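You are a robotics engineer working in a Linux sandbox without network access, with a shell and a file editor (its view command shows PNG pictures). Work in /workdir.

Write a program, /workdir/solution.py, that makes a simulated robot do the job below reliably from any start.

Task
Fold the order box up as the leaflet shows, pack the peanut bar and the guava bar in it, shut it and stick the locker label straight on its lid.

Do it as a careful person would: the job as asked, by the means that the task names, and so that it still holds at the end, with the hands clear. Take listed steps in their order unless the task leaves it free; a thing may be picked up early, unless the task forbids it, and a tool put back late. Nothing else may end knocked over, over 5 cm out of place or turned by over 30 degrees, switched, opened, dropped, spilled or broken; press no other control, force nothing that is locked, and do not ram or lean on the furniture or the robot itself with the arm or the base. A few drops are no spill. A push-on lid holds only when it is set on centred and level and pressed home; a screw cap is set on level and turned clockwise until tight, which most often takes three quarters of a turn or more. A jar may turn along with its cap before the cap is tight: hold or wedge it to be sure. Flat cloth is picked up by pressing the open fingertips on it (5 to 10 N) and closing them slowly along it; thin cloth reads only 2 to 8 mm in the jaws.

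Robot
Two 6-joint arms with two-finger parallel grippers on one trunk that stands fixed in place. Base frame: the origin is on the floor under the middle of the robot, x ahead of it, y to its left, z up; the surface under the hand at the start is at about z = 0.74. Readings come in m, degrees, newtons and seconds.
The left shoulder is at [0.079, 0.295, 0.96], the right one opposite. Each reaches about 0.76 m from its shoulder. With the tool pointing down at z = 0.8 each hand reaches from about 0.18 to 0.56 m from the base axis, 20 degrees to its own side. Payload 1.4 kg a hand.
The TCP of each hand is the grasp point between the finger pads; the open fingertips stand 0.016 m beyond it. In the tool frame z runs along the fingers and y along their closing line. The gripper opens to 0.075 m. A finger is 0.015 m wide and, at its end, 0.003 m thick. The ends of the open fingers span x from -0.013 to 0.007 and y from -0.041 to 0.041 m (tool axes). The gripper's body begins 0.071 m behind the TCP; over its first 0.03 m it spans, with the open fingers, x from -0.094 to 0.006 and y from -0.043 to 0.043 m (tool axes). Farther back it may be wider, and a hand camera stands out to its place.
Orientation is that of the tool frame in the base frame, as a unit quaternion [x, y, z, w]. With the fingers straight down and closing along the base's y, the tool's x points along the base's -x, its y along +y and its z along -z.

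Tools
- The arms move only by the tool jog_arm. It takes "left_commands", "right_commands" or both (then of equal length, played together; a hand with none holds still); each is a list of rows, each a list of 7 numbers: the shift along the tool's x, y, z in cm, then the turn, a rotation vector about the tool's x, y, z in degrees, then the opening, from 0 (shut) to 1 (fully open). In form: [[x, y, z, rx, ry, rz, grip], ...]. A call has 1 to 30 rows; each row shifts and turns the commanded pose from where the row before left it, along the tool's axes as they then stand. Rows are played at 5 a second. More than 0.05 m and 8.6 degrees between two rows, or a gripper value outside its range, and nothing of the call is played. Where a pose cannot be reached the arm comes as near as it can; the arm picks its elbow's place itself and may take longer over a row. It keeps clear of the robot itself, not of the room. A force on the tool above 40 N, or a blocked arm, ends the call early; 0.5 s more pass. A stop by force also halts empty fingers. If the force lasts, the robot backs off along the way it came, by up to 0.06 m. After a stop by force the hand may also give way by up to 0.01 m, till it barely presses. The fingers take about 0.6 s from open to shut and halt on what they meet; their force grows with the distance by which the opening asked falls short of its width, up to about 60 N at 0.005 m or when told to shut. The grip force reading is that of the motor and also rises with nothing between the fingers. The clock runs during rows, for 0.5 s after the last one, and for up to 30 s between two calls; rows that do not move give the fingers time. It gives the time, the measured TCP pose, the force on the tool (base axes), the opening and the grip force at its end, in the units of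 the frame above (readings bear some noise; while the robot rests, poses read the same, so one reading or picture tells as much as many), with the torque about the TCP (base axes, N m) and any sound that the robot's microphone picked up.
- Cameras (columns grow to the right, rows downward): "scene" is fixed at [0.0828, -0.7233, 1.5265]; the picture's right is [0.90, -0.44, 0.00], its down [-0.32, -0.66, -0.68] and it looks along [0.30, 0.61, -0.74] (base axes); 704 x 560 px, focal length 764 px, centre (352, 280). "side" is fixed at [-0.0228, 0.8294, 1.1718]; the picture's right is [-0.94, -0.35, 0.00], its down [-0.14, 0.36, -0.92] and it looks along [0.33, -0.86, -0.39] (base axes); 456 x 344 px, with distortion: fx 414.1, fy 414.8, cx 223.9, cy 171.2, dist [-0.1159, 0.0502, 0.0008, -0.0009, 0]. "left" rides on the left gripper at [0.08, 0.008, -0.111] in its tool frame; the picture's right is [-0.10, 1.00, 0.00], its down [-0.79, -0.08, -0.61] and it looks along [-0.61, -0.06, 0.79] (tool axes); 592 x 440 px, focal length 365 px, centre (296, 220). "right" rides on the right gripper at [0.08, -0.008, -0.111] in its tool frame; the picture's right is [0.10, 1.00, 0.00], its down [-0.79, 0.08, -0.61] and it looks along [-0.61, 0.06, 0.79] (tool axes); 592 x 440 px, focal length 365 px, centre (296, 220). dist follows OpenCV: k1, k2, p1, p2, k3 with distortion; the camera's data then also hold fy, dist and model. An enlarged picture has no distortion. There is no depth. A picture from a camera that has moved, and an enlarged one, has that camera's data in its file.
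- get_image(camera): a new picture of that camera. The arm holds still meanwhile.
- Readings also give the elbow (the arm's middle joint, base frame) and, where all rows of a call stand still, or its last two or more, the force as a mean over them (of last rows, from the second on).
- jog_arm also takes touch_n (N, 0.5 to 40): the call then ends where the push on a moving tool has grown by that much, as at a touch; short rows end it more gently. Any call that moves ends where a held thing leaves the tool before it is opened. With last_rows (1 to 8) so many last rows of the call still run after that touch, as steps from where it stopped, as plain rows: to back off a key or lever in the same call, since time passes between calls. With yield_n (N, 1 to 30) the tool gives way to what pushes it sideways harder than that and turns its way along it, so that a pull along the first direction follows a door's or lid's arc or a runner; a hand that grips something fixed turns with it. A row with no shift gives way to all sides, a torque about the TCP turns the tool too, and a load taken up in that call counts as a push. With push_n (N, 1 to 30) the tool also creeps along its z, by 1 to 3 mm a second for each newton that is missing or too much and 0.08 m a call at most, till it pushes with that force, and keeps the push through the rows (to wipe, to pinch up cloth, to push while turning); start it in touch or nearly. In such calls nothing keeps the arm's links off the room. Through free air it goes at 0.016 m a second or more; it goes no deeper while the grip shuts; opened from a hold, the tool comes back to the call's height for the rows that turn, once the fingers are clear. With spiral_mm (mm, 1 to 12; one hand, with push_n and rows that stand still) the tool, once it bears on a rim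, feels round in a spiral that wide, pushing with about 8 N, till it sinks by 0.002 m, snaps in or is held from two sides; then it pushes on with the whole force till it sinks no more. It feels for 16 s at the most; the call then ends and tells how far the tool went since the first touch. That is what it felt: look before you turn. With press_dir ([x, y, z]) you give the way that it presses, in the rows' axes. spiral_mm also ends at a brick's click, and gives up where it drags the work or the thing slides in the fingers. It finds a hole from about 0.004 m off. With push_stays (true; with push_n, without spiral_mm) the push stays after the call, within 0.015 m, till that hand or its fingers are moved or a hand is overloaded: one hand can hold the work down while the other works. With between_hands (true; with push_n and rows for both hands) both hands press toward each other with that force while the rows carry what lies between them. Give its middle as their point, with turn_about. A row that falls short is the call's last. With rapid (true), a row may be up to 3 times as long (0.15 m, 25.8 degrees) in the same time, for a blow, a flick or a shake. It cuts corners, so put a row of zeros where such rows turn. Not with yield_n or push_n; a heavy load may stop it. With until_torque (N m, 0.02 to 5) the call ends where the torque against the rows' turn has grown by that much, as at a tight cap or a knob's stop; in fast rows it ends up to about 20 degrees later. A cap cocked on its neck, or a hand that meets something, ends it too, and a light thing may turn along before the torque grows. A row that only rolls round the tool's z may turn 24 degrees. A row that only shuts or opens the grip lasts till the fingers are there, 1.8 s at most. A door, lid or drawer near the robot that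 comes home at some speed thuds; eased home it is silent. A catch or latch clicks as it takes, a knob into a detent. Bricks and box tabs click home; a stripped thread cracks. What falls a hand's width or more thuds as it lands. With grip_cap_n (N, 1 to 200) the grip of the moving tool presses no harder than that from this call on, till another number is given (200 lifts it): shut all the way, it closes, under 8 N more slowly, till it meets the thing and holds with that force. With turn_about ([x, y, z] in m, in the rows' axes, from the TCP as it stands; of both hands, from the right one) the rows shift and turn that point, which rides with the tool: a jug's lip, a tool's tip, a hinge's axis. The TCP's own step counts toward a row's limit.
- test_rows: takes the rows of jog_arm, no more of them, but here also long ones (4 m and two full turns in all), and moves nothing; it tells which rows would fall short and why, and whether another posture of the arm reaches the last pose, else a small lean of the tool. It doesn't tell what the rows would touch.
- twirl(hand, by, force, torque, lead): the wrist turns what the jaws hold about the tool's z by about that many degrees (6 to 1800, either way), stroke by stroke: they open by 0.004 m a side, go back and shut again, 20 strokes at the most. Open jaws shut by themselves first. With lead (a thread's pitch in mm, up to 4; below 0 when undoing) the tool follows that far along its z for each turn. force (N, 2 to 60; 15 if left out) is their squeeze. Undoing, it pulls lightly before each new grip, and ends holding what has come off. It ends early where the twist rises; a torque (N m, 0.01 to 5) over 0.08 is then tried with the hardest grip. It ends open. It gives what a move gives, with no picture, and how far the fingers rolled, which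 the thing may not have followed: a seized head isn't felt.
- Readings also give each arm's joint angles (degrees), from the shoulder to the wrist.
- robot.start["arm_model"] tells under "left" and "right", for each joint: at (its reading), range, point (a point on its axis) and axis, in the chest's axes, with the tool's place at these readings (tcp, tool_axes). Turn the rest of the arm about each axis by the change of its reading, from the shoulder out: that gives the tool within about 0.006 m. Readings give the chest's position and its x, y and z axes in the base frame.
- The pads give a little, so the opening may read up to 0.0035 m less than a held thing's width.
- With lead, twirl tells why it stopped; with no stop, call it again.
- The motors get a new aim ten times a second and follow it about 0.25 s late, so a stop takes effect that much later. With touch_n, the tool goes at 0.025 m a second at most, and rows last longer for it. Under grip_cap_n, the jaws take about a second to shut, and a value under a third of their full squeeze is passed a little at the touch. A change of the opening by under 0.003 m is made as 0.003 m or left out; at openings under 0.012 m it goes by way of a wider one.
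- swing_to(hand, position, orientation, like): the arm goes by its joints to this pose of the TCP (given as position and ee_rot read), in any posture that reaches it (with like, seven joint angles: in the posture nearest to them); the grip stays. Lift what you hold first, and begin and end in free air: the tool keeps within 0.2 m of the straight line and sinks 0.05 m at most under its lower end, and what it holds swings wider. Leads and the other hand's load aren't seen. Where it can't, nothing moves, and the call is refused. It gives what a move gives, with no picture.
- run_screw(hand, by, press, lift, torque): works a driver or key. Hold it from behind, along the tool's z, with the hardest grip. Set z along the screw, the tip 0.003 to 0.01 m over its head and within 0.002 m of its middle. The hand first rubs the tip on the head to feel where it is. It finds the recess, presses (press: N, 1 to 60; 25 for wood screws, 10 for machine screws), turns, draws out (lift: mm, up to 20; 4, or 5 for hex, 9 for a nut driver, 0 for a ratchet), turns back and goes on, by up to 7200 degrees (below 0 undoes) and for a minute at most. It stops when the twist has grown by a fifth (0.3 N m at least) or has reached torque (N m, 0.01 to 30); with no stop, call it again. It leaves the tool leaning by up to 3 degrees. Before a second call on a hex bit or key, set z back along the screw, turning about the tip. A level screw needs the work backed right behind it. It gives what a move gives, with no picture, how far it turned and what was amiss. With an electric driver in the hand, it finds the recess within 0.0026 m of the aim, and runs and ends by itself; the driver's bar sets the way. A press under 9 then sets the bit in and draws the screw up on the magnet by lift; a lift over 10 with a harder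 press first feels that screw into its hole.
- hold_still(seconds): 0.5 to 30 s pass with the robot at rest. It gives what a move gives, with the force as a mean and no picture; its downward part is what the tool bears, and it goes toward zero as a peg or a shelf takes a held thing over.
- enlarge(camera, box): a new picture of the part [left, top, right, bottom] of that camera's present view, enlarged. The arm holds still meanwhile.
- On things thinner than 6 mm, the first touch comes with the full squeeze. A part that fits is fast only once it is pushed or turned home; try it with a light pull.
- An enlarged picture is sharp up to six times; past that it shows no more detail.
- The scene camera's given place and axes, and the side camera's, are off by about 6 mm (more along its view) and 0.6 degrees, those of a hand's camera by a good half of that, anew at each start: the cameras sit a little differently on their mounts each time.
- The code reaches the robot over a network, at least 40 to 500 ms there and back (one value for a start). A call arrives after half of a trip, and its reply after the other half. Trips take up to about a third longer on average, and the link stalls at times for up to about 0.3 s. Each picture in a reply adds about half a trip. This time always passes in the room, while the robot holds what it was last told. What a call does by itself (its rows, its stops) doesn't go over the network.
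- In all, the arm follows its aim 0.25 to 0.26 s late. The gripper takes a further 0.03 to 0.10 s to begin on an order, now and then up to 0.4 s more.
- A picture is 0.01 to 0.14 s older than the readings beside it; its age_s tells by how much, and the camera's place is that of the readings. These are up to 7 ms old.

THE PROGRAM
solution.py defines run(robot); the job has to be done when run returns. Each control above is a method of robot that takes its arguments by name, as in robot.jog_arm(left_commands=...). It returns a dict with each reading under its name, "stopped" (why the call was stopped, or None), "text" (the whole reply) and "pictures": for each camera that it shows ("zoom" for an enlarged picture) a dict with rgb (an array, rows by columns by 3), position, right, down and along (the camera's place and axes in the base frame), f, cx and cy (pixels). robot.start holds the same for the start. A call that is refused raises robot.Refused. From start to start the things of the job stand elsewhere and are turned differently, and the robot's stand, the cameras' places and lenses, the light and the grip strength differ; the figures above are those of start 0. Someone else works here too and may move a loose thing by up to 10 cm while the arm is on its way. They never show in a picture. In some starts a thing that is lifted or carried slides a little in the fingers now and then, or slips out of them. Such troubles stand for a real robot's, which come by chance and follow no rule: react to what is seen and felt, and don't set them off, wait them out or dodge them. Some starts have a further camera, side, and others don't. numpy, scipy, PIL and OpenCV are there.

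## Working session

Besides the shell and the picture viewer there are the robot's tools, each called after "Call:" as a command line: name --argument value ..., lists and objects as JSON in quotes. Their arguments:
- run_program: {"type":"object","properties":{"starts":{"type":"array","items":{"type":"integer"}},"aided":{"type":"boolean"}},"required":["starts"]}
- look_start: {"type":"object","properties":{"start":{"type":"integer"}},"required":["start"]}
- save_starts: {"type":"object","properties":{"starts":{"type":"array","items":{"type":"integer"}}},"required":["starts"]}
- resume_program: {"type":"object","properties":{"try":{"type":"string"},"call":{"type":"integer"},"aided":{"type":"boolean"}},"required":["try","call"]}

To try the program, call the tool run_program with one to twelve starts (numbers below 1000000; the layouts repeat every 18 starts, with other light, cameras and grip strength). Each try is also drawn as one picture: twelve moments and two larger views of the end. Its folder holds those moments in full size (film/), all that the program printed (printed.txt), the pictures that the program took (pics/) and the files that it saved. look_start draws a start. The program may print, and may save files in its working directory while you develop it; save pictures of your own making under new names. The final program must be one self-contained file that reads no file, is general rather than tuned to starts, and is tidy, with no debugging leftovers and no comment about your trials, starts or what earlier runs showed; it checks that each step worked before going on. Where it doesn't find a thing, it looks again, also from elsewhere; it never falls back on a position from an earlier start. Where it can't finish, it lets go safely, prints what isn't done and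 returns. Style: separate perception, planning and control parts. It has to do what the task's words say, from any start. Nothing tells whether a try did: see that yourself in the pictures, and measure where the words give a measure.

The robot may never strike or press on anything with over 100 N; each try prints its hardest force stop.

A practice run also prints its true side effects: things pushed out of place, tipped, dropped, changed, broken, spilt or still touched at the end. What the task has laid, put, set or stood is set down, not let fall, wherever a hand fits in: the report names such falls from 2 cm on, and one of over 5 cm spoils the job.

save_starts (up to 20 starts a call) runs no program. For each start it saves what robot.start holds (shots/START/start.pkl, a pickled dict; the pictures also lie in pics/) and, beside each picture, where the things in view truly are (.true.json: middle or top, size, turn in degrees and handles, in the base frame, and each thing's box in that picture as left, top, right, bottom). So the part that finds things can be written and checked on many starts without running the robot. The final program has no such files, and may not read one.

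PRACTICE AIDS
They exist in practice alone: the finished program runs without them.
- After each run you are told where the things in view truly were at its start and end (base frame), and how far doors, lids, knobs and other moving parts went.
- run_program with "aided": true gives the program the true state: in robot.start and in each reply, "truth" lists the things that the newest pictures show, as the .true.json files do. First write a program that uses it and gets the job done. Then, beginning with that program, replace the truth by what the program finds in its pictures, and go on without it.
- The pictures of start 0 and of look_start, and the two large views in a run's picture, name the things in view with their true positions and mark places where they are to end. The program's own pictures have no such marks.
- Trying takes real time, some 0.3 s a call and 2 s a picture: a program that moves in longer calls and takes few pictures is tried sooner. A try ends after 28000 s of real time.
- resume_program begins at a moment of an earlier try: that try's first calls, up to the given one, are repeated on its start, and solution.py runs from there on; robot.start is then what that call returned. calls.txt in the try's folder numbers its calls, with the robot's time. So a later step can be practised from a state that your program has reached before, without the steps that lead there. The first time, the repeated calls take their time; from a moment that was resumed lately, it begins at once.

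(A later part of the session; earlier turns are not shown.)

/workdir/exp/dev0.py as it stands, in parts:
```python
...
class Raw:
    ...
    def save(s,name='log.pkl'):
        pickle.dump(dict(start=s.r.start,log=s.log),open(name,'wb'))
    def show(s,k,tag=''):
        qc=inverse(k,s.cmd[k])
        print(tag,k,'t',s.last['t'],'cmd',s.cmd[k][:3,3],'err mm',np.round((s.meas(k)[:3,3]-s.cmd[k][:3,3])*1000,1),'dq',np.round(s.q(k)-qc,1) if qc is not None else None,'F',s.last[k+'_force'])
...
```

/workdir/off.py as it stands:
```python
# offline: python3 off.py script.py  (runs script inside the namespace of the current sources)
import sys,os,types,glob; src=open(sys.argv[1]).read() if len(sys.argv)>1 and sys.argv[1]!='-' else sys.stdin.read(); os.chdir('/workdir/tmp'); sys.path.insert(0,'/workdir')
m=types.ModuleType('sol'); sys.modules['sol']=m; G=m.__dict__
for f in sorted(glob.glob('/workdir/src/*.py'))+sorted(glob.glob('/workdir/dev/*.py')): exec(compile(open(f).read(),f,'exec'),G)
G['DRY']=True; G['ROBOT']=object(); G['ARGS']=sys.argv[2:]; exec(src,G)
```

```bash
cd /workdir && python3 sm.py 103 20 21 77 74 81 82; sed -n '828,850p' runs/103_start77/calls.txt | cut -c1-150; ls runs/103_start77/pics | grep -E '^8[34]' | grep png | tr '\n' ' '; cat src/g2_eyes.py
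```

```text
S74: [20]; #851 label_takes R c0.1; spot right label 498,-287,0.6 E0.7,-0.7,0.3 z1; held true -3,-0,-1 yaw -0.6 tilt 40 seen -6,0,-3 yaw/roll-0.6,-0.9; lid=91 tuck=88; #866 beside L c0.1; spot scene label 380,64,-1.8 E-1.8,1.8,-0.2 z-1; [21]; #884 label_presses L 0 c0.0; spot scene label 380,64,-1.8 E-1.8,1.9,-0.2 z-1; DONE; FINAL label -3,-0,57 yaw -2 tilt 2 lw=96 lt=87 rw=96; 1343s real 2112 cpu 112 pics 465
S77: [20]; #833 label_takes R c0.1; spot right label 490,-286,11.4 E-1.3,-1.0,-0.1 z1; held true -3,-0,-1 yaw 0.3 tilt 40 seen None; **20@847 the label isn't in the fingers; lid=91? tuck=90?; spot scene label None; spot side label None; spot left label None; spot right label None; #865 label_takes R c0.3; spot right label None; spot scene label None; spot side label None; spot right label None; spot right label None; spot right label None; spot right label None; spot right label None; spot right label None; spot right label None; spot right label None; spot right label None; spot right label None; spot left label None; spot right label None; spot right label None; spot right label None; **20@932 the label isn't seen; spot scene label None; spot side label None; spot left label None; spot right label None; #950 label_takes R c0.3; spot right label None; spot scene label None; spot side label None; spot left label None; spot left label None; spot left label None; regain left 1,-2,9; spot left label None; spot left label None; spot left label None; spot left label None; spot left label None; spot left label None; spot left label None; spot left label None; **20@998 the label isn't seen; **20@998 EXC; FINAL label -35,-312,178 yaw 1 tilt 92 lw=95 lt=87; 1388s real 2130 cpu 114 pics 530
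S81: **1@170 out of reach; **12@576 the tabs didn't click into their slots; [20]; #892 label_takes R c0.7 margin6; spot right label 357,-361,-16.9 E-5.0,0.2,-0.1 z0; held true -4,1,0 yaw 3.9 tilt 40 seen -6,-0,-2 yaw/roll2.5,2.7; front=89; #907 beside L c0.1; front=88?; spot scene label None; spot side label 381,26,-5.6 E-2.4,-5.7,-0.8 z-1; [21]; #927 label_presses L 0 c0.0; front=89; front=88?; spot scene label None; spot side label 381,26,-5.5 E-2.1,-5.4,-0.8 z-1; DONE; FINAL label -0,2,57 yaw -2 tilt 2 rw=96; 1554s real 2276 cpu 156 pics 485
S82: [20]; #886 label_takes R c0.3; spot right label 387,-278,30.3 E0.9,0.8,0.4 z1; held true 4,2,0 yaw 2.2 tilt 29 seen 3,-2,-1 yaw/roll2.5,0.8; #902 beside L c0.1; spot scene label None; spot side label 374,96,29.6 E0.4,-0.3,-0.3 z1; [21]; #923 label_presses L 0 c0.0; spot scene label None; spot side label 373,97,29.6 E0.3,-0.2,-0.3 z1; DONE; FINAL label 1,3,57 yaw 0 tilt 2 lw=96; 1591s real 2313 cpu 120 pics 464
828 1208.4 s enlarge
829 1210.8 s jog_arm
830 1210.9 s enlarge
831 1211.0 s enlarge
832 1211.1 s enlarge
833 1211.2 s enlarge
834 1213.7 s jog_arm
835 1216.2 s jog_arm
836 1216.3 s enlarge
837 1219.2 s jog_arm
838 1220.2 s jog_arm
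839 1221.9 s jog_arm
840 1223.3 s jog_arm
841 1226.9 s jog_arm
842 1230.5 s jog_arm
843 1232.0 s jog_arm
844 1232.1 s enlarge
845 1232.2 s enlarge
846 1232.2 s enlarge
847 1232.3 s enlarge
848 1233.1 s jog_arm
849 1234.7 s jog_arm
850 1235.4 s jog_arm
830_zoom.png 832_zoom.png 834_zoom.png 836_zoom.png 838_zoom.png 846_zoom.png 847_zoom.png 848_zoom.png 849_zoom.png def around(points, margin):
    return (np.reshape(points, (-1, 1, 3)) + margin * np.vstack([np.eye(3), -np.eye(3)])).reshape(-1, 3)


# Heading, lean and height of the left hand in the shots from which its arm is measured
SHOTS = [(-20, (10, 5), 0.17), (-90, (0, 0), 0.08), (-90, (-20, 25), 0.04), (-50, (20, 0), 0.03), (0, (-25, 0), 0.05),
         (10, (0, 35), 0.04), (60, (15, 20), 0.08), (80, (-10, 10), 0.03)]
SEARCHED = [np.array([x, y, TABLE]) for y in (0.35, 0.52, 0.1, -0.15, -0.35) for x in (0.35, 0.52)]


class Eyes:
    """Takes pictures and keeps what is known of the work place up to date."""

    def __init__(self, hands):
        self.hands, self.body, self.world = hands, hands.body, hands.world
        self.first = self.body.robot.start["pictures"]
        self.fixed = {camera: np.eye(4) for camera in ("scene", "side") if camera in self.first}  # how each is misplaced
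        self.white = {}

    def place(self, camera):
        if camera in SIDES:
            return self.body.arms[camera].tip @ self.body.arms[camera].model.mount
        return self.fixed[camera] @ camera_pose(self.first[camera])

    def view(self, camera, points=None):
        """A new view, enlarged to what it shows of these points."""
        first, size = self.first[camera], np.array(self.first[camera]["rgb"].shape[1::-1])
        low, high = 0 * size, size
        if points is not None:
            seen = apply(inv(self.place(camera)), points)
            pixels = np.clip([first["cx"], first["cy"]] + first["f"] * seen[:, :2] / np.maximum(seen[:, 2:], 0.001), 0, size)
            if np.ptp(pixels, axis=0).min() > 15:
                low, high = pixels.min(axis=0), pixels.max(axis=0)
        picture = self.body.call("enlarge", camera=camera, box=[int(a) for a in (*low, *high)])["pictures"]["zoom"]
        if camera not in self.white:
            self.white[camera] = table_colour(picture)
        robot = np.vstack([np.column_stack(arm_balls(arm.chain, arm.true_joints, arm.opening)) for arm in self.body.arms.values()])
        return View(picture, self.place(camera), self.white[camera], (1.2, 0.4) if camera in SIDES else (0.2, 0.02), robot)

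    def find_blank(self):
        """Finds the flat blank, and from it how the fixed cameras sit."""
        world = self.world
        for cameras in (["scene"], list(self.first)):
            views = [self.view(camera, around(WORK_AREA, 0.15)) for camera in cameras]
            fit = Fit(views[:1], search_box(views, world.angles, np.arange(-180, 180, 6)), world.angles)
            count, share = fit.refine((25, 16, 12, 8, 5, 3), 30, {}).support()
            if count > 80 and share > 0.45:
                break
        else:
            raise Failure("the flat box isn't seen")
        world.box = fit.box
        for camera in list(self.fixed):
            fit = self._shot(self.view(camera, around(world.corners(), 0.03)), (7, 0.7))
            if fit:
                self.fixed[camera] = fit.views[0].place @ inv(camera_pose(self.first[camera]))
            elif camera != "scene":
                del self.fixed[camera]

    def _shot(self, view, doubt):
        """The fit of a camera's place to the flat blank; None if too little of that is seen."""
        view.doubt = doubt
        aligned = copy(view)
        aligned.place = align_to_blank(view, self.world.box)
        fits = [Fit([start], self.world.box, self.world.angles).refine((30, 22, 16, 11, 7, 5, 3, 2, 1.5, 1.5), 0.001, {})
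                for start in (view, aligned)]
        fit = max(fits, key=lambda fit: np.prod(fit.support()))
        count, share = fit.support()
        return fit if count > 45 and share > 0.6 else None

    def measure_arms(self):
        """Learns the arms' errors from shots of the flat blank that each hand takes."""
        hands, world, shots = self.hands, self.world, {}
        for side in SIDES * 3:
            if side not in shots:
                taken = [shot for way in SHOTS for shot in self._take_shot(side, *way)]
                hands.park(side)
                if self.look(list(self.fixed)) < 0.0015 and len(taken) >= 5:
                    shots[side] = taken
        if len(shots) < 2:
            raise Failure("the hands' cameras don't show the flat box")
        shift, self.misfit = calibrate({side: arm.model for side, arm in hands.arms.items()}, shots, world.box)
        self.fixed = {camera: shift @ misplacement for camera, misplacement in self.fixed.items()}
        world.box = shift @ world.box
        for arm in hands.arms.values():
            arm.aim, arm.aimed_q = arm.tip, arm.q.copy()
        hands.park(*SIDES)

    def _take_shot(self, side, heading, lean, height):
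        arm, mirror, moves = self.body.arms[side], SIGN[side], []
        for ahead, aside, less in product((-0.05, -0.02, 0.01, 0.04), (0.0, 0.04, 0.08, 0.12), (0, 10, 25)):
            R = hand(mirror * (heading - less * np.sign(heading)), (lean[0], mirror * lean[1]))
            tip = pose(R, (self.world.box @ BLANK_MIDDLE)[:3, 3] + [ahead, mirror * aside, height])
            moves.append(Move(side, [Step(tip, WIDEST)], 3 * ahead - 5 * aside + less / 30))
        try:
            self.hands.travel(side, self.hands.planner.best(moves, ()).steps[0].tip, WIDEST)
        except Failure:
            return []
        fit = self._shot(self.view(side), (12, 4))
        return [(arm.q.copy(), arm.slip.copy(), fit)] if fit else []

    def survey(self):
        """Finds all that lies and stands round the box."""
        world = self.world
        views = [self.view(camera) for camera in ("scene", *SIDES)]
        world.table_edge = max(find_table_edge(view) for view in views)
        merit, foot = find_leaflet(views)
        if merit < 0.55:
            views += map(self.view, self._from_above([np.array([0.66, y, TABLE + 0.07]) for y in (0.15, -0.1)]))
            merit, foot = find_leaflet(views)
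        world.leaflet = foot if merit > 0.35 else None
        world.label = self.locate("label", world.label)
        for name in BARS:
            world.bars[name] = self.locate(name, world.bars.get(name))
        self.hands.park(*SIDES)

    def _from_above(self, places):
        """Takes a hand to look down on each place of a list, which may grow meanwhile, and names its camera."""
        for _ in range(14):
            if places:
                place, ways = places.pop(0), product(SIDES, range(-90, 91, 30), leans(0, 20, 35, 50))
                moves = [Move(side, [Step(pose(hand(heading, lean), place) @ pose(p=(0.03, 0, -0.19)), WIDEST)],
                              np.hypot(*lean) / 40 + self.hands.planner.random.random() / 2) for side, heading, lean in ways]
                try:
                    move = self.hands.planner.best(moves, (), limit=3.0)
                    self.hands.approach(move)
                except Failure:
                    continue
                yield move.side

    def spot(self, camera, name, near=None, height=None, glimpses=None):
        """The pose of a bar or the label as one camera shows it, or None. Where only a part of it shows, that is a glimpse."""
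        height = height or LOOKS[name][2]
        found = None if near is None else fit_thing(self.view(camera, around(near[:3, 3], 0.08)), name, height)
        if found is None:
            for place, _ in patches(self.view(camera), name, height)[:1]:
                found = fit_thing(self.view(camera, around(place[:3, 3], 0.09)), name, height)
                if glimpses is not None:
                    glimpses.insert(0, place[:3, 3])
        if name in BARS and near is not None and found is not None and found[:3, 0] @ near[:3, 0] < 0:
            found = slid(found, (0, 0, 180))
        return found

    def locate(self, name, near=None, first=()):
        places = ([] if near is None else [near[:3, 3]]) + SEARCHED[::-1 if name == "label" else 1]
        for camera in in_turn(first, self.fixed, self._from_above(places)):
            found = self.spot(camera, name, near, glimpses=places)
            if found is not None:
                return found
        raise Failure("the %s isn't seen" % name)

    def is_in_box(self, name):
        middle = self.world.box[:3, 3]
        for camera in in_turn(SIDES, self.fixed, self._from_above([middle])):
            for place, _ in patches(self.view(camera, around(middle, 0.12)), name, TABLE + CARD + BAR[2])[:1]:
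                if (np.abs((inv(self.world.box) @ place)[:2, 3]) < (0.05, 0.078)).all():
                    return True
        return False

    def held_strip(self, guess):
        return fit_strip([self.view(camera, around(guess[:3, 3], 0.07)) for camera in (*self.fixed, *SIDES)], guess)

    def label_on(self, lid):
        """The pose of the label if it is seen on the lid, else None."""
        for camera in in_turn(self.fixed, SIDES):
            label = self.spot(camera, "label", lid, lid[2, 3])
            if label is not None and gap(label, lid)[0] < 0.04:
                return label
        return None

    def look(self, cameras=None, reach=8):
        """Measures the box and its creases, and tells how far it has moved."""
        world = self.world
        cameras, fast = cameras or [*self.fixed, *SIDES], NAMES if world.is_flat else world.fast
        fit = fit_box([self.view(camera, around(world.corners(), 0.04)) for camera in cameras], world.box, world.angles, world.worked, fast, reach)
        if fit.support()[1] < 0.55:
            views = [self.view(camera, around(world.corners(), 0.12)) for camera in cameras]
            box = search_box(views, world.angles, yaw_of(world.box) + np.arange(-42, 43, 6))
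            other = fit_box(views, box, world.angles, world.worked, fast, 20)
            fit = other if other.support()[1] > fit.support()[1] + 0.05 else fit
            if fit.support()[1] < 0.3:
                raise Failure("the box isn't seen")
        distance = apart(fit.box, world.box)
        world.box, world.angles, world.worked = fit.box, fit.angles, {}
        return distance
```

```bash
cd /workdir && cat src/c3_things.py; python3 - <<E
from PIL import Image
ims=[Image.open('runs/103_start77/pics/%d_zoom.png'%i).convert('RGB') for i in (846,847,848,849)]
W=450
ims=[i.resize((W,int(i.height*W/i.width))) for i in ims]
m=Image.new('RGB',(W*4,max(i.height for i in ims)))
for k,i in enumerate(ims): m.paste(i,(k*W,0))
m.save('tmp/m.png')
E
```

```text
def grid(xs, ys, z):
    return np.stack(np.broadcast_arrays(xs[:, None], ys, z), axis=-1)


WORK_AREA = grid(np.arange(0.15, 0.65, 0.012), np.arange(-0.33, 0.33, 0.012), TABLE).reshape(-1, 1, 3)


def table_colour(picture):
    view = View(picture, camera_pose(picture), 1.0)
    colours = view.sample(view.project(WORK_AREA))[:, 0]
    colours = colours[colours[:, 2] > 0.8 * np.percentile(colours[colours[:, 2] > 1, 2], 90)]
    return np.median(colours, axis=0)


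def search_box(views, angles, yaws):
    """The pose in which the box, folded as it is, has card inside its edges and none outside."""
    frames, edges = np.array(list(panel_frames(angles).values()))[EDGE_PANEL], EDGES
    rims = [np.einsum("nij,nj->ni", frames[:, :3, :3], edges[:, :3] + by * edges[:, 3:6]) + frames[:, :3, 3] for by in (-0.011, 0.011)]
    scores = 0.0
    for view in views:
        inner, outer = (rim[edges[:, 6] > 0][::6] for rim in rims)
        mask = np.maximum(is_card(view.image), 0.5 * (view.image[..., 1] < 0.4)).astype(np.float32) - 0.5
        scores += np.array([sum(sign * view.sample(view.project(WORK_AREA + rim @ rot(Z, yaw).T), mask).sum(axis=1)
                                for sign, rim in ((2, inner), (-1, outer))) for yaw in yaws])
    turn, spot = np.unravel_index(scores.argmax(), scores.shape)
    return pose(rot(Z, yaws[turn]), WORK_AREA[spot, 0] + Z * CARD / 2)


def align_to_blank(view, box):
    """Roughly, the place from which the flat blank would have the silhouette that a view shows."""
    cell, middle = 0.004, 100
    blank = np.full((2 * middle, 2 * middle), -1.0)
    for panel in PANELS.values():
        cv2.fillPoly(blank, [np.int32(np.round(panel.outline[:, 1::-1] / cell + middle))], 1.0)
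    blank, cardness = cv2.GaussianBlur(blank, (0, 0), 2.5), view.cardness[::3, ::3]
    rays, cardness = view.rays()[::3, ::3][cardness != 0], cardness[cardness != 0]

    def misses(values):
        place = inv(box) @ misplaced(view.place, values)
        ways = rays @ place[:3, :3].T
        spots = place[:2, 3] + ways[:, :2] * place[2, 3] / np.maximum(-ways[:, 2:], 0.01)
        expected = map_coordinates(blank, spots.T / cell + middle, order=1, mode="nearest")
        return np.r_[0.6 * (expected - cardness), values / np.repeat(view.doubt, 3)]

    return misplaced(view.place, least_squares(misses, np.zeros(6), x_scale=np.repeat(view.doubt, 3), max_nfev=30).x)


def is_yellow(warm, red):
    return (warm - red > 0.58) & (red > 0.12)


def is_red(warm, red):
    return (red > 0.4) & (warm - red < 0.3 * red)


def is_lime(warm, red):
    return (warm - red > 0.5) & (red < 0.03)


# What is looked for: colour, size and height of the middle. Of the label it is the strip along its far edge.
LOOKS = {"peanut bar": (is_yellow, BAR, TABLE + BAR[2] / 2),
         "guava bar": (is_red, BAR, TABLE + BAR[2] / 2),
         "label": (is_lime, np.array([0.0105, 0.076, 0.0]), TABLE + FEEDER[2] + 0.0005)}
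STRIP_TO_LABEL = pose(p=(-0.0178, 0.0, 0.0))


def patches(view, name, height):
    """The patches of a thing's colour that lie over the table, largest first: where each is, and its outline."""
    mask = LOOKS[name][0](*tints(view.image)) & (view.image[..., 0] > 0.15)
    bridge = int(0.007 * view.f / np.linalg.norm(view.place[:3, 3] - WORK_AREA.mean(axis=0))) * 2 + 3
    mask = cv2.morphologyEx(cv2.medianBlur(mask.astype(np.uint8), 3), cv2.MORPH_CLOSE, np.ones((bridge, bridge), np.uint8))
    found = []
    for outline in cv2.findContours(mask, cv2.RETR_EXTERNAL, cv2.CHAIN_APPROX_SIMPLE)[0]:
        ray = view.place[:3, :3] @ np.r_[((outline.min(axis=0) + outline.max(axis=0))[0] / 2 - view.centre) / view.f, 1]
        depth = (height - view.place[2, 3]) / ray[2]
        place, area = view.place[:3, 3] + depth * ray, cv2.contourArea(outline) * (depth / view.f) ** 2
        if depth > 0 and 0.1 < place[0] < 0.82 and abs(place[1]) < 0.72 and 5e-5 < area < 0.01:
            found.append((area, pose(p=place), outline[:, 0]))
    return [entry[1:] for entry in sorted(found, key=lambda entry: -entry[0])]


def fit_thing(view, name, height):
    """The pose of a thing that lies level with its middle at this height; None if the view doesn't show it whole."""
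    corners = np.array(list(product((-0.5, 0.5), repeat=3))) * LOOKS[name][1]
    ways = np.array([cos(np.arange(0, 360, 3)), sin(np.arange(0, 360, 3))])
    for start, outline in patches(view, name, height)[:3]:
        extent, pixel = (outline @ ways).max(axis=0), (inv(view.place) @ start)[2, 3] / view.f / MM

        def placed(values):
            return shifted(slid(start, [*values[:2], wrap(values[2], 180)]), values[4] * MM * Z)

        def misses(values):
            return np.r_[((view.project(apply(placed(values), corners)) @ ways).max(axis=0) - extent) * pixel - values[3],
                         values[4] / view.doubt[0] * 0.8]

        best = min((least_squares(misses, [0, 0, yaw, 0, 0], loss="soft_l1", f_scale=0.7, max_nfev=25) for yaw in (-60, 1, 60)),
                   key=lambda result: result.cost)
        if np.percentile(np.abs(best.fun), 90) < 2.2 and abs(best.x[3]) < 2 + 2 * pixel and abs(best.x[4]) < 12:
            return placed(best.x) @ (STRIP_TO_LABEL if name == "label" else np.eye(4))
    return None


def fit_strip(views, guess):
    """The pose of the label's strip in the air, near the guess, where a part of it may be hidden; None if no view shows it."""
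    ends, lines = np.outer((-0.5, 0.5), LOOKS["label"][1] * Y), []
    for view in views:
        pixel = (inv(view.place) @ guess)[2, 3] / view.f / MM
        for _, outline in patches(view, "label", guess[2, 3])[:1]:
            middle, sides, angle = cv2.minAreaRect(outline)
            if max(sides) * pixel > 30 and np.linalg.norm(view.project(guess[:3, 3]) - middle) * pixel < 40:
                lines.append((view, middle, rot(Z, angle + 90 * (sides[1] > sides[0]))[:2, :2] * pixel, max(sides) * pixel))

    def misses(values):
        rows = [values / (8, 8, 6, 4, 1, 10)]
        for view, middle, axes, length in lines:
            along, across = ((view.project(apply(guess @ nudge(values), ends)) - middle) @ axes).T
            hidden = abs(np.ptp(view.project(apply(guess, ends)) @ axes[:, 0]) - length)
            rows.append([along.mean() / (2 + hidden), across.mean() / 2, (across[1] - across[0]) / (1 + hidden / 10)])
        return np.concatenate(rows)

    return guess @ nudge(least_squares(misses, np.zeros(6), loss="soft_l1", f_scale=2).x) if lines else None


def find_table_edge(view):
    """The x of the table's front edge, or that of the robot's shelf if the view shows no edge before it."""
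    eye, xs = view.place[:3, 3], np.arange(0.13, 0.37, 0.002)
    colours = view.sample(view.project(grid(xs, np.arange(-0.4, 0.45, 0.005), TABLE)))
    bare = ((np.abs(tints(colours)[0]) < 0.15) & (colours[..., 1] > 0.5))[5:] & (colours[:-5, :, 1] > 0.01)
    sharp = np.abs(np.log(colours[5:] / colours[:-5])).max(axis=2) > 0.12
    hidden = SHELF_FRONT + max(0.0, SHELF_FRONT - eye[0]) * (SHELF_TOP - TABLE) / (eye[2] - SHELF_TOP)
    edges = xs[2:-3][((bare & sharp).sum(axis=1) > 12 + 0.65 * bare.sum(axis=1)) & (xs[2:-3] > hidden + 0.02)]
    return edges.max(initial=SHELF_FRONT) - 0.004


def find_leaflet(views):
    """How well the leaflet's two rows of five brown drawings are seen, and the pose of the middle of its foot."""
    columns = (0.083 * np.arange(-2, 3)[:, None] + [-0.022, 0, 0.022]).ravel()
    drawn, blank = (grid(-np.array(heights), columns, 0.0).reshape(-1, 3) @ rot(Y, 90 + LEAFLET_LEAN).T
                    for heights in ((0.062, 0.084, 0.2, 0.218), (0.018, 0.135, 0.16, 0.29)))

    def merit(view, feet):
        brown = np.where(tints(view.image[::COARSE, ::COARSE])[0] > 0.08, np.abs(view.cardness), view.cardness / 2)
        on, off = (view.sample(view.project(apply(feet, spots)) / COARSE, brown) for spots in (drawn, blank))
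        return on.mean(axis=1) - 1.5 * np.maximum(off, 0).mean(axis=1)

    spots, found = grid(np.arange(0.5, 0.93, 0.01), np.arange(-0.3, 0.4, 0.012), TABLE).reshape(-1, 3), []
    for yaw in np.arange(-27, 28, 3):
        merits = sum(merit(view, pose(rot(Z, yaw), spots)) for view in views)
        found.append((merits.max(), pose(rot(Z, yaw), spots[merits.argmax()])))
    return max(found, key=lambda entry: entry[0])
```

View /workdir/tmp/m.png

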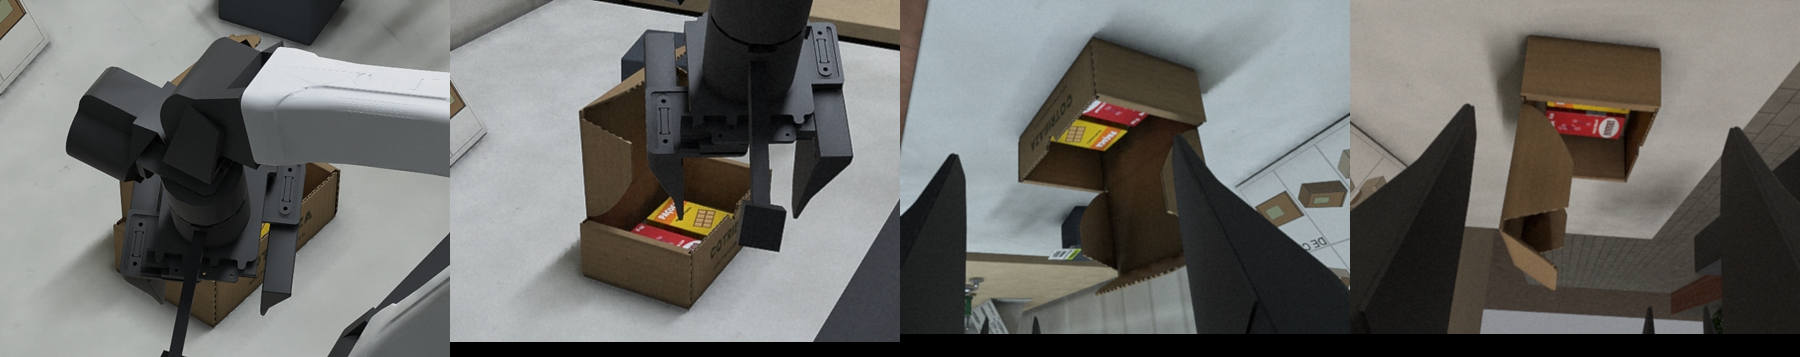

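```bash
cd /workdir && grep -n "def show" -A16 off.py; for s in 74 81 82; do grep -n "held true" runs/103_start$s/log.txt | head -2; done; python3 off.py <<E
show('103_77',(844,845,846,847),n=4,W=420)
E
```

```text
138:862 1267s    held true -3,-0,-1 yaw -0.6 tilt 40 seen -6,0,-3 yaw/roll-0.6,-0.9
143:903 1473s    held true -4,1,0 yaw 3.9 tilt 40 seen -6,-0,-2 yaw/roll2.5,2.7
134:898 1505s    held true 4,2,0 yaw 2.2 tilt 29 seen 3,-2,-1 yaw/roll2.5,0.8
```

View /workdir/tmp/m.png

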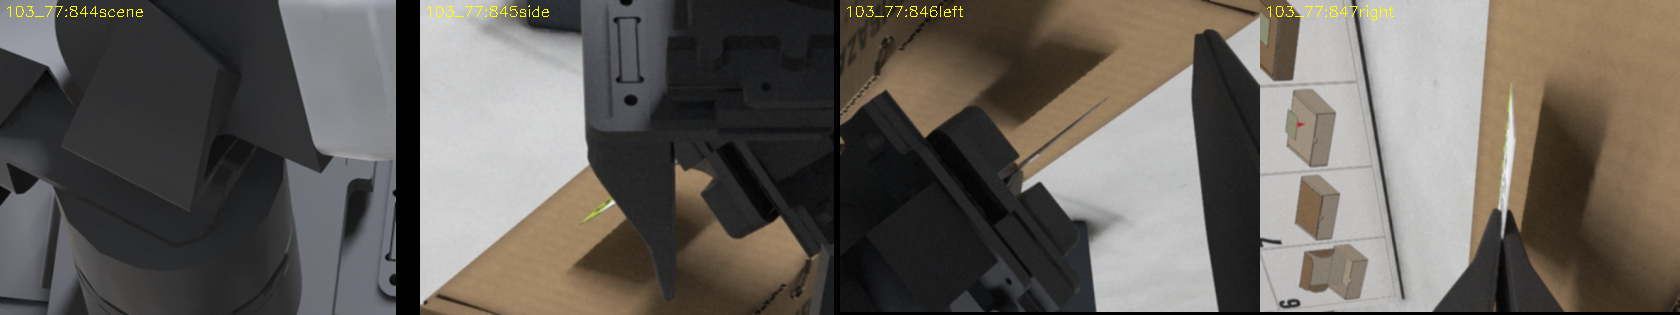

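```bash
cd /workdir && python3 sm.py 103 0 1 86 87 81 72 79 | cut -c1-2600; cat src/d_plan.py
```

```text
S72: [0]; edge 0.182 leaflet 650,-108,6.0; box 357,-5,18.9; cal 1.01 7.1,1.7,-0.8,0.1,-0.3 -2.7,-7.4,2.2,-0.1,-0.2 G 7.2,-0.4,-0.1; spot scene peanut bar 416,257,-76.7 E-2.4,2.5,1.5 z0; spot scene guava bar 302,346,-66.6 E-2.6,2.4,0.6 z0; edge 0.194 leaflet 660,-96,6.0; [1]; #69 bar_shifts L c0.5; spot left peanut bar 418,254,-78.3 E-1.1,-0.2,-0.2 z-2; stopped in row 2 (left hand): the held thing left the tool; regain left -14,-68,21; **1@78 the peanut bar slipped out of the fingers; box 353,8,18.9; #87 bar_shifts L c0.6; spot left peanut bar 418,255,-78.3 E-0.5,0.1,-0.1 z-2; spot scene peanut bar 466,364,0.2 E-0.5,1.5,0.3 z1; #105 bar_shifts L c1.2; spot left guava bar 304,344,-67.4 E-1.3,0.6,-0.3 z-2; spot scene guava bar 378,488,0.0 E-1.5,1.1,0.1 z1; #122 first_folds R c1.6; regain right 17,3,6; TILT8 bottom=8; TILT35 bottom=35 front=50; box 366,33,2.4 bottom=0 front=46? back=29?; **10@482 EXC; 805s real 1296 cpu 127 pics 235
S79: [0]; edge 0.238 leaflet 740,-96,9.0; shot failed ('left', -20, (10, 5), 0.17) 257.73,0.95; shot failed ('left', -50, (20, 0), 0.03) 257.32,0.91; box 373,-121,-15.0; cal 1.20 3.2,-0.9,-4.3,-0.2,-0.5 -6.1,-0.9,-0.3,-0.0,-0.5 G 1.7,-4.3,-0.4; edge 0.242 leaflet 740,-84,9.0; [1]; #58 bar_shifts L c0.6; spot left peanut bar 371,249,76.2 E-1.2,3.0,-0.4 z-2; **1@65 the peanut bar isn't in the fingers; box 376,-117,-14.9; #74 bar_shifts L c0.6; spot left peanut bar None; spot scene peanut bar None; spot side peanut bar 278,209,78.2 E-2.0,0.8,-0.4 z0; #85 bar_shifts L c0.6; spot left peanut bar 279,209,78.5 E-0.8,0.4,-0.1 z-1; spot scene peanut bar 436,364,0.6 E-2.1,2.0,-0.0 z0; #102 bar_shifts L c1.1; spot left guava bar 538,125,23.8 E-0.3,5.2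,0.2 z-5; regain left -7,0,-6; spot scene guava bar 547,238,1.4 E-1.9,1.5,1.8 z0; #123 slide_blank L c0.5; #123 beside R c0.6; box 388,-57,-12.0; #133 slide_blank L c0.5; #133 beside R c0.6; box 395,3,-9.5; #143 first_folds L c2.3 ARM:17@25; TILT8 bottom=8; TILT35 bottom=35 front=50; box 374,23,-3.0 bottom=0 front=46? back=30?; **10@598 EXC; 1292s real 1734 cpu 123 pics 295
S81: [0]; spot scene label None; spot side label None; spot right label None; spot right label None; spot right label None; spot right label None; spot right label None; spot right label None; spot right label None; spot right label None; spot right label None; spot right label None; spot right label None; spot right label None; edge 0.174 leaflet 590,-72,-6.0; box 285,72,10.4; cal 1.08 5.1,0.9,-1.2,-0.1,-0.1 -4.6,-0.3,0.2,-0.0,-1.1 G 4.9,-2.7,0.3; spot scene label None; spot side label 357,-364,-16.7 E-4.9,-3.1,0.1 z0; edge 0.174 leaflet 630,-72,-6.0; [1]; #107 bar_shifts L c1.0; spot left peanut bar 365,290,37.7 E3.8,1.5,-0.5 z-1; spot scene peanut bar 374,441,-0.2 E3.0,0.5,-0.5 z1; #124 bar_shifts L c0.5; spot left peanut bar 374,442,-0.1 E3.3,1.4,-0.3 z-2; regain left -5,0,-4; spot scene peanut bar 376,437,-0.3 E3.5,0.3,-0.6 z1; #143 slide_blank L c0.7; #143 beside R c0.5; box 325,42,-1.3; #153 slide_blank L c0.5; #153 beside R c0.6; box 338,33,-6.1; #162 first_folds L c2.8 ARM:16@25; left hand out of reach, approached as far as the arm can: ro; regain left -1,0,2; **1@170 out of reach; #181 first_folds L c3.2 ARM:17@25; TILT4 bottom=4; TILT35 bottom=35 front=50; box 354,32,-2.5 bottom=0 front=46? back=29?; **12@576 the tabs didn't click into their slots; DONE; FINAL label -0,2,57 yaw -2 tilt 2 rw=96; 1554s real 2276 cpu 156 pics 485
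S86: [0]; edge 0.282 leaflet 780,12,6.0; box 402,175,-31.1; shot failed ('right', -20, (10, 5), 0.17) 797.65,0.98; shot failed ('right', -50, (20, 0), 0.03) 259.67,0.94; cal 0.78 3.6,3.0,0.9,0.0,-0.4 -9.0,0.0,-1.0,-0.2,-0.5 G 0.6,-0.1,0.0; edge 0.288 leaflet 790,12,6.0; [1]; #55 slide_blank L c0.5; #55 beside R c0.7; box 408,168,-31.0; box 422,102,-19.5; #65 slide_blank L c0.5; #65 beside R c0.6; box 437,40,-9.2; #75 first_folds L c2.5; box 439,42,-9.5 TILT9 bottom=9; box 441,44,-9.8 TILT35 bottom=35 front=50; left hand out of reach, approached as far as the arm can: ro; regain left 9,-1,-13; **1@106 out of reach; left hand out of reach, approached as far as the arm can: ro; regain left 23,2,-65; left hand out of reach, approached as far as the arm can: ro; regain left 23,4,-65; **1@116 EXC; 222s real 454 cpu 38 pics 63
S87: [0]; edge 0.290 leaflet 780,156,-6.0; shot failed ('left', -20, (10, 5), 0.17) 345.74,0.97; shot failed ('left', -50, (20, 0), 0.03) 231.18,0.88; box 448,70,-7.1; shot failed ('right', -20, (10, 5), 0.17) 814.69,0.97; shot failed ('right', -50, (20, 0), 0.03) 270.05,0.94; cal 0.86 -2.4,-3.2,-2.7,-0.1,-0.7 6.3,-1.9,-1.3,-0.1,-0.4 G -4.9,-2.5,-0.4; edge 0.284 leaflet 780,168,-9.0; [1]; #52 bar_shifts L c2.3; spot left guava bar 637,300,-88.7 E-1.0,-0.6,0.7 z-3; stopped in row 4 (left hand): the held thing left the tool; regain left 38,-18,55; **1@61 the guava bar slipped out of the fingers; box 444,82,-7.5; #70 bar_shifts L c2.3; spot left guava bar 632,323,-74.9 E-1.6,4.5,0.6 z-0; #73 bar_shifts L c2.3; spot left guava bar 634,317,-75.1 E0.1,-1.1,0.3 z-1; **1@80 the guava bar isn't in the fingers; #89 bar_shifts L c2.3; spot left guava bar 665,328,-76.9 E-3.3,2.6,0.6 z0; why -90 left ((-45, 0), 0.6239999999999999, 0.31500000000000006) step 0 18,nan,nan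,nan,-45,97 own 6 111; why -90 left ((-45, 0), 0.5939999999999999, 0.3400000000000001) step 0 18,nan,nan,nan,-45,97 own 6 118; **1@91 no arm reaches there; **1@91 EXC; 232s real 440 cpu 88 pics 47
# ==============================================================================================
# PLANNING: the room that arms and things take up, and the choice among ways to make a move
# ==============================================================================================

def chain_of_balls(a, b, count):
    return np.linspace(a, b, count) / 1000


FINGER_BALLS = np.vstack([chain_of_balls((3, 1.5, 12, 3), (0, 3, -10, 6), 3),
                          chain_of_balls((-3, 1.5, 12, 3), (-17, 3, -11, 6), 3),
                          chain_of_balls((-2, 5, -22, 8), (-7, 12, -52, 13), 3),
                          chain_of_balls((-22, 5, -23, 8), (-42, 10, -52, 13), 3),
                          chain_of_balls((-25, 12, -54, 13), (-80, 8, -62, 12), 3)])
HAND_BALLS = np.vstack([chain_of_balls((x, -30, -77, 17), (x, 30, -77, 17), 3) for x in (-80, -44, -9)]
                       + [chain_of_balls((-44, 0, -105, 32), (-44, 0, -180, 32), 4),
                          chain_of_balls((-80, 0, -100, 15), (-80, 0, -100, 15), 1),
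                          chain_of_balls((0, 0, -122, 9), (65, 0, -122, 9), 5)])
CAMERA_BALL = np.array([0.088, 0.009, -0.122, 0.019])
LINK_BALLS = {3: np.vstack([chain_of_balls((74, 0, 58, 34), (74, 0, 76, 34), 2),
                            chain_of_balls((7, 0, 0, 50), (52, 0, 70, 32), 3)]),
              2: chain_of_balls((58, 0, 59, 36), (247, 0, 64, 46), 6),
              1: chain_of_balls((0, 0, 140, 45), (-10, 0, 305, 80), 4)}
FINGERS = 2 * len(FINGER_BALLS)  # the first balls of an arm cover its fingers,
FINGER_ENDS = 12  # and the first of those the fingers' ends
HAND = FINGERS + len(HAND_BALLS) + 1


def arm_balls(chain, q, opening):
    """The middles and radii of balls that cover an arm, for any number of postures."""
    frames = chain.frames(q)
    mirror = np.tile([[1, 1, 1, 1], [1, -1, 1, 1]], (len(FINGER_BALLS), 1))
    hand = np.vstack([np.repeat(FINGER_BALLS, 2, axis=0) * mirror, HAND_BALLS, CAMERA_BALL * [1, SIGN[chain.side], 1, 1]])
    spread = np.zeros((HAND, 3))
    spread[:FINGERS, 1] = mirror[:, 1] / 2
    middles = [apply(frames[-1] @ TIP_TO_TCP, hand[:, :3] + np.asarray(opening)[..., None, None] * spread)]
    middles += [apply(frames[link], balls[:, :3]) for link, balls in LINK_BALLS.items()]
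    radii = np.concatenate([hand[:, 3]] + [balls[:, 3] for balls in LINK_BALLS.values()])
    return np.concatenate(middles, axis=-2).astype(np.float32), radii.astype(np.float32)


def ball_gaps(a, b):
    """For each posture in a, the least room between its balls and any of those in b."""
    here, there = a[0].reshape(-1, 3), b[0].reshape(-1, 3)
    squares = (here ** 2).sum(1)[:, None] + (there ** 2).sum(1) - 2 * here @ there.T
    room = (np.sqrt(np.abs(squares)) - np.resize(b[1], len(there))).min(axis=1)
    return (room.reshape(a[0].shape[:-1]) - a[1]).min(axis=-1)


SHELF = Block(pose(p=(SHELF_FRONT - 0.12, 0.0, SHELF_TOP - 0.1)), np.array([0.12, 0.49, 0.1]), 0.03, 6.0)
SHOULDERS = {side: Block(pose(p=ARM_BASE[side] + [0.01, 0, -0.01]), np.array([0.05, 0.05, 0.06]), 0.03, 6.0)
             for side in SIDES}
ARM_BERTH = 0.035
TOO_CRAMPED = 20.0  # the cost from which on a move isn't made
LEAST_ROOM = 0.008  # nearer to itself than this, the robot cuts a move short


def panel_block(name, frame):
    outline = PANELS[name].outline
    low, high = outline.min(axis=0), outline.max(axis=0)
    if name.endswith("wing"):
        low = low + [0.015, 0, 0]
    weight = {"ear": 0.7, "tuck": 1.0, "wing": 4.0}.get(name.split()[-1], 1.5)
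    return Block(frame @ pose(p=(low + high) / 2), (high - low) / 2 + [0, 0, CARD / 2], 0.012, weight)


def crowding(room, berth):
    return np.maximum(0, 1 - room / berth) ** 2


@dataclass
class Step:
    """A waypoint of the fingertips."""
    tip: np.ndarray
    opening: float = 0.0
    push: np.ndarray = field(default_factory=lambda: np.zeros(3))  # the force that they exert there
    angles: dict = field(default_factory=dict)  # the creases that have moved by then
    pace: float = 0.008  # the way covered in one row
    exact: bool = False  # whether the arm is trimmed onto this step before it goes on
    dwell: float = 0.0  # the seconds for which it then waits, so that a crease sets
    tracked: bool = False  # whether what the load takes from this step is made up in the next
    squeeze: float = 0.0  # if given, the fingers take their opening at rest, and from then on grip no harder than this
    check: bool = False  # whether the move goes on from here only once the outcome has been checked
    box: np.ndarray = None  # where the box is by then, if it is taken along


@dataclass
class Move:
    side: str
    steps: list
    cost: float = 0.0
    note: object = None
    pinches: list = None  # the panels between the fingers of a hand that holds the box


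def moved(steps, by):
    return [replace(step, tip=by @ step.tip, push=by[:3, :3] @ step.push) for step in steps]


class Planner:
    def __init__(self, world, arms):
        self.world, self.arms = world, arms
        self.random = np.random.default_rng(0)
        self.setbacks = []  # the side and note of each move that has failed at the present stage

    def obstacles(self, step):
        world = self.world
        blocks = dict(world.blocks(), shelf=SHELF)
        if world.box is not None:
            frames = panel_frames({**world.angles, **step.angles}, world.box if step.box is None else step.box)
            blocks.update({name: panel_block(name, frame) for name, frame in frames.items()})
        return blocks

    def gaps(self, balls, step, touched):
        """The room that each posture leaves to each obstacle at a step. Fingers may meet the touched ones,
        and their ends may come close to whatever lies flat."""
        gaps = {"table": (balls[0][..., FINGER_ENDS:, 2] - balls[1][FINGER_ENDS:]).min(axis=-1) - TABLE}
        blocks = {"table": Block(np.eye(4), np.zeros(3), 0.012)}
        for name, block in self.obstacles(step).items():
            flat = block.frame[2, 3] + np.abs(block.frame[2, :3]) @ block.half < TABLE + 0.006
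            if not flat:
                blocks[name] = block
                gaps[name] = block.gaps(balls)[..., FINGER_ENDS if touched is None else FINGERS * (name in touched):].min(axis=-1)
        return gaps, blocks

    def as_read(self, side, q, pushes=None):
        """The joint angles that the robot reads in true postures, or that it is asked for to push there."""
        lead = 0.0 if pushes is None else np.einsum("...i,...ij", pushes, AS_BUILT[side].give(q))
        return q - self.arms[side].model.offsets + lead

    def own_room(self, side, q, openings, pushes=None):
        """The room between each posture and the robot's stand, as the robot itself reckons it."""
        balls = arm_balls(AS_BUILT[side], self.as_read(side, q, pushes), openings)
        return np.minimum(SHELF.gaps(balls).min(axis=-1), SHOULDERS[side].gaps(balls)[..., :HAND].min(axis=-1))

    def costs(self, side, tips, openings, pushes, steps, touched):
        """How cramped each row of tip poses is, apart from the other arm; and its joint angles."""
        chain = self.arms[side].chain
        q = chain.inverse(tips)
        margin = np.minimum(joint_margin(self.as_read(side, q)), joint_margin(self.as_read(side, q, pushes)) + 3).min(axis=1)
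        leaps = np.nan_to_num(np.abs(np.diff(q, axis=1)))[:, [not step.check for step in steps[:q.shape[1] - 1]]]
        steady = leaps.max(axis=(1, 2), initial=0) < 120
        able = np.flatnonzero((margin > 0) & steady)
        costs = np.full(len(tips), np.inf)
        if len(able):
            openings = np.broadcast_to(openings, q.shape[:2])[able]
            middles, radii = arm_balls(chain, q[able], openings)
            worst = {}
            for i, step in enumerate(steps):
                gaps, blocks = self.gaps((middles[:, min(i, middles.shape[1] - 1)], radii), step, touched)
                for name, block in blocks.items():
                    worst[name] = np.maximum(worst.get(name, 0), block.weight * crowding(gaps[name], block.berth))
            own = self.own_room(side, q[able], openings, pushes[able]).min(axis=1)
            total = sum(worst.values()) + 1.5 * crowding(margin[able], 12.0) + 6 * crowding(own, 0.025)
            costs[able] = np.where(own > LEAST_ROOM, total, np.inf)
        return costs, q

    def ranked(self, moves, touched):
        """The moves that can be made, cheapest first, each with its joint angles."""
        found = []
        for side in SIDES:
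            own = [move for move in moves if move.side == side]
            if own:
                tips = np.array([[step.tip for step in move.steps] for move in own])
                openings = np.array([[step.opening for step in move.steps] for move in own])
                pushes = np.array([[step.push for step in move.steps] for move in own])
                costs, q = self.costs(side, tips, openings, pushes, own[0].steps, touched)
                costs += [self.setbacks.count((side, move.note)) for move in own]
                found += [(replace(m, cost=m.cost + c), j) for m, c, j in zip(own, costs, q) if np.isfinite(c)]
        if not found:
            raise Failure("no arm reaches there")
        return sorted(found, key=lambda entry: entry[0].cost)

    def between_arms(self, side, q, openings, other_q, other_openings, pushes=None, other_pushes=None, berth=ARM_BERTH):
        """The cost of each posture of one arm beside all the given postures of the other."""
        other = OTHER[side]
        true = ball_gaps(arm_balls(self.arms[side].chain, q, openings),
                         arm_balls(self.arms[other].chain, other_q, other_openings))
        read = ball_gaps(arm_balls(AS_BUILT[side], self.as_read(side, q), openings),
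                         arm_balls(AS_BUILT[other], self.as_read(other, other_q), other_openings))
        if pushes is not None:
            read = np.minimum(read, ball_gaps(arm_balls(AS_BUILT[side], self.as_read(side, q, pushes), openings),
                                              arm_balls(AS_BUILT[other], self.as_read(other, other_q, other_pushes), other_openings)))
        return 6 * crowding(np.minimum(true, read), berth) + 20 * (read < LEAST_ROOM)

    def best(self, moves, touched, limit=TOO_CRAMPED):
        move = self.ranked(moves, touched)[0][0]
        if move.cost > limit:
            raise Failure("there is no room for the hand")
        return move

    def least_cost(self, moves, touched):
        try:
            return self.ranked(moves, touched)[0][0].cost
        except Failure:
            return np.inf

    def best_beside(self, moves, touched, other, berth=ARM_BERTH):
        """The best move that keeps clear of the other hand's."""
        other_q = self.arms[other.side].chain.inverse(np.array([step.tip for step in other.steps]))

        def cost(entry):
            (move, q), pair = entry, (entry[0], other)
            openings, pushes = ([np.array([getattr(step, part) for step in m.steps]) for m in pair] for part in ("opening", "push"))
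            return move.cost + self.between_arms(move.side, q, openings[0], other_q, openings[1], *pushes, berth).max()

        return min(self.ranked(moves, touched)[:45], key=cost)[0]

    def best_with_hold(self, moves, touched, holds):
        """The best move together with a way for the other hand to hold the box down meanwhile."""
        ranked, best = self.ranked(moves, touched), None
        for side in SIDES:
            own = [entry for entry in ranked if entry[0].side == side][:25]
            options = [hold for hold in holds if hold.side != side]
            if not own or not options or own[0][0].cost > ranked[0][0].cost + 3:
                continue
            states = options[0].steps[-1:] + [step for step in own[0][0].steps if step.angles and step.box is None]
            tips = np.array([hold.steps[-1].tip for hold in options])
            spans = np.array([hold.steps[-1].opening for hold in options])
            pushes = np.array([[hold.steps[-1].push] for hold in options])
            costs, q = self.costs(OTHER[side], tips[:, None], spans[:, None], pushes, states, options[0].pinches)
            costs += [hold.cost for hold in options]
            fair = np.argsort(costs)[:min(150, np.isfinite(costs).sum())]
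            for move, joints in own:
                if not len(fair) or (best and move.cost + costs[fair[0]] >= best[0]):
                    break
                twist = np.max([np.abs(np.cross(s.tip[:3, 3] - tips[fair, :3, 3], s.push)[:, 2]) for s in move.steps], 0)
                total = move.cost + costs[fair] + (twist / (0.35 + 3 * spans[fair])) ** 4 + self.between_arms(
                    OTHER[side], q[fair, 0], spans[fair], joints, np.array([step.opening for step in move.steps]),
                    options[0].steps[-1].push, np.array([step.push for step in move.steps]))
                if best is None or total.min() < best[0]:
                    best = (total.min(), move, options[fair[total.argmin()]])
        if best is None or best[0] > TOO_CRAMPED:
            raise Failure("the box can't be held there")
        return replace(best[1], cost=best[0]), best[2]

    def way(self, side, goal, opening, load=None):
        """Tip poses that lead through free air from where the arm is aimed to the goal."""
        arm, other = self.arms[side], self.arms[OTHER[side]]
        ends = arm.chain.inverse(np.array([arm.aim, goal]))
        if np.isnan(ends).any():
            raise Failure("out of the arm's reach")
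        s = np.linspace(0, 1, 25)[:, None]
        bends = np.hstack([6.75 * s * (1 - s) ** 2, 6.75 * s ** 2 * (1 - s)])
        straight = arm.chain.forward(ends[0] + s * (ends[1] - ends[0]))
        length = np.linalg.norm(np.diff(straight[:, :3, 3], axis=0), axis=1).sum()
        best, reach = (np.inf, np.zeros((2, 3)), None), min(0.06, 0.01 + length / 3)
        detours = np.array([[Z * a, Z * b] for a, b in ((0, 0), (1, 1), (2, 0.3), (0.3, 2), (2, 2))]) * reach * 0.6
        for tolerated in [0.4] * 4 + [2.0] * 8:
            q = arm.chain.inverse(shifted(straight, bends @ detours))
            for detour, path in zip(detours, q):
                cost = 4 * np.linalg.norm(detour, axis=1).sum()
                if cost < best[0] and joint_margin(self.as_read(side, path[2:-2])).min() > -2:
                    cost += self._way_cost(side, path[1:-1], opening, other, load)
                    best = min(best, (cost, detour, path), key=lambda entry: entry[0])
            if best[0] - 4 * np.linalg.norm(best[1], axis=1).sum() < tolerated:
                break
            detours = best[1] + reach * self.random.normal(size=(14, 2, 3)) * 0.7
        if best[2] is None:
            raise Failure("no free way for the arm")
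        return best[2], best[0]

    def _way_cost(self, side, path, opening, other, load):
        chain = self.arms[side].chain
        balls = arm_balls(chain, path, opening)
        if load is not None:
            balls = (np.concatenate([balls[0], apply(chain.forward(path), load[:, :3])], axis=1),
                     np.concatenate([balls[1], load[:, 3]]))
        gaps, blocks = self.gaps(balls, Step(None), ())
        gaps["table"] = balls[0][..., 2].min(axis=-1) - TABLE - 0.012
        costs = sum(2 * block.weight * crowding(gaps[name], block.berth + 0.006) for name, block in blocks.items())
        costs += 10 * crowding(self.own_room(side, path, opening), 0.03)
        return (costs + self.between_arms(side, path, opening, other.true_joints, other.opening)).sum() / 2
```

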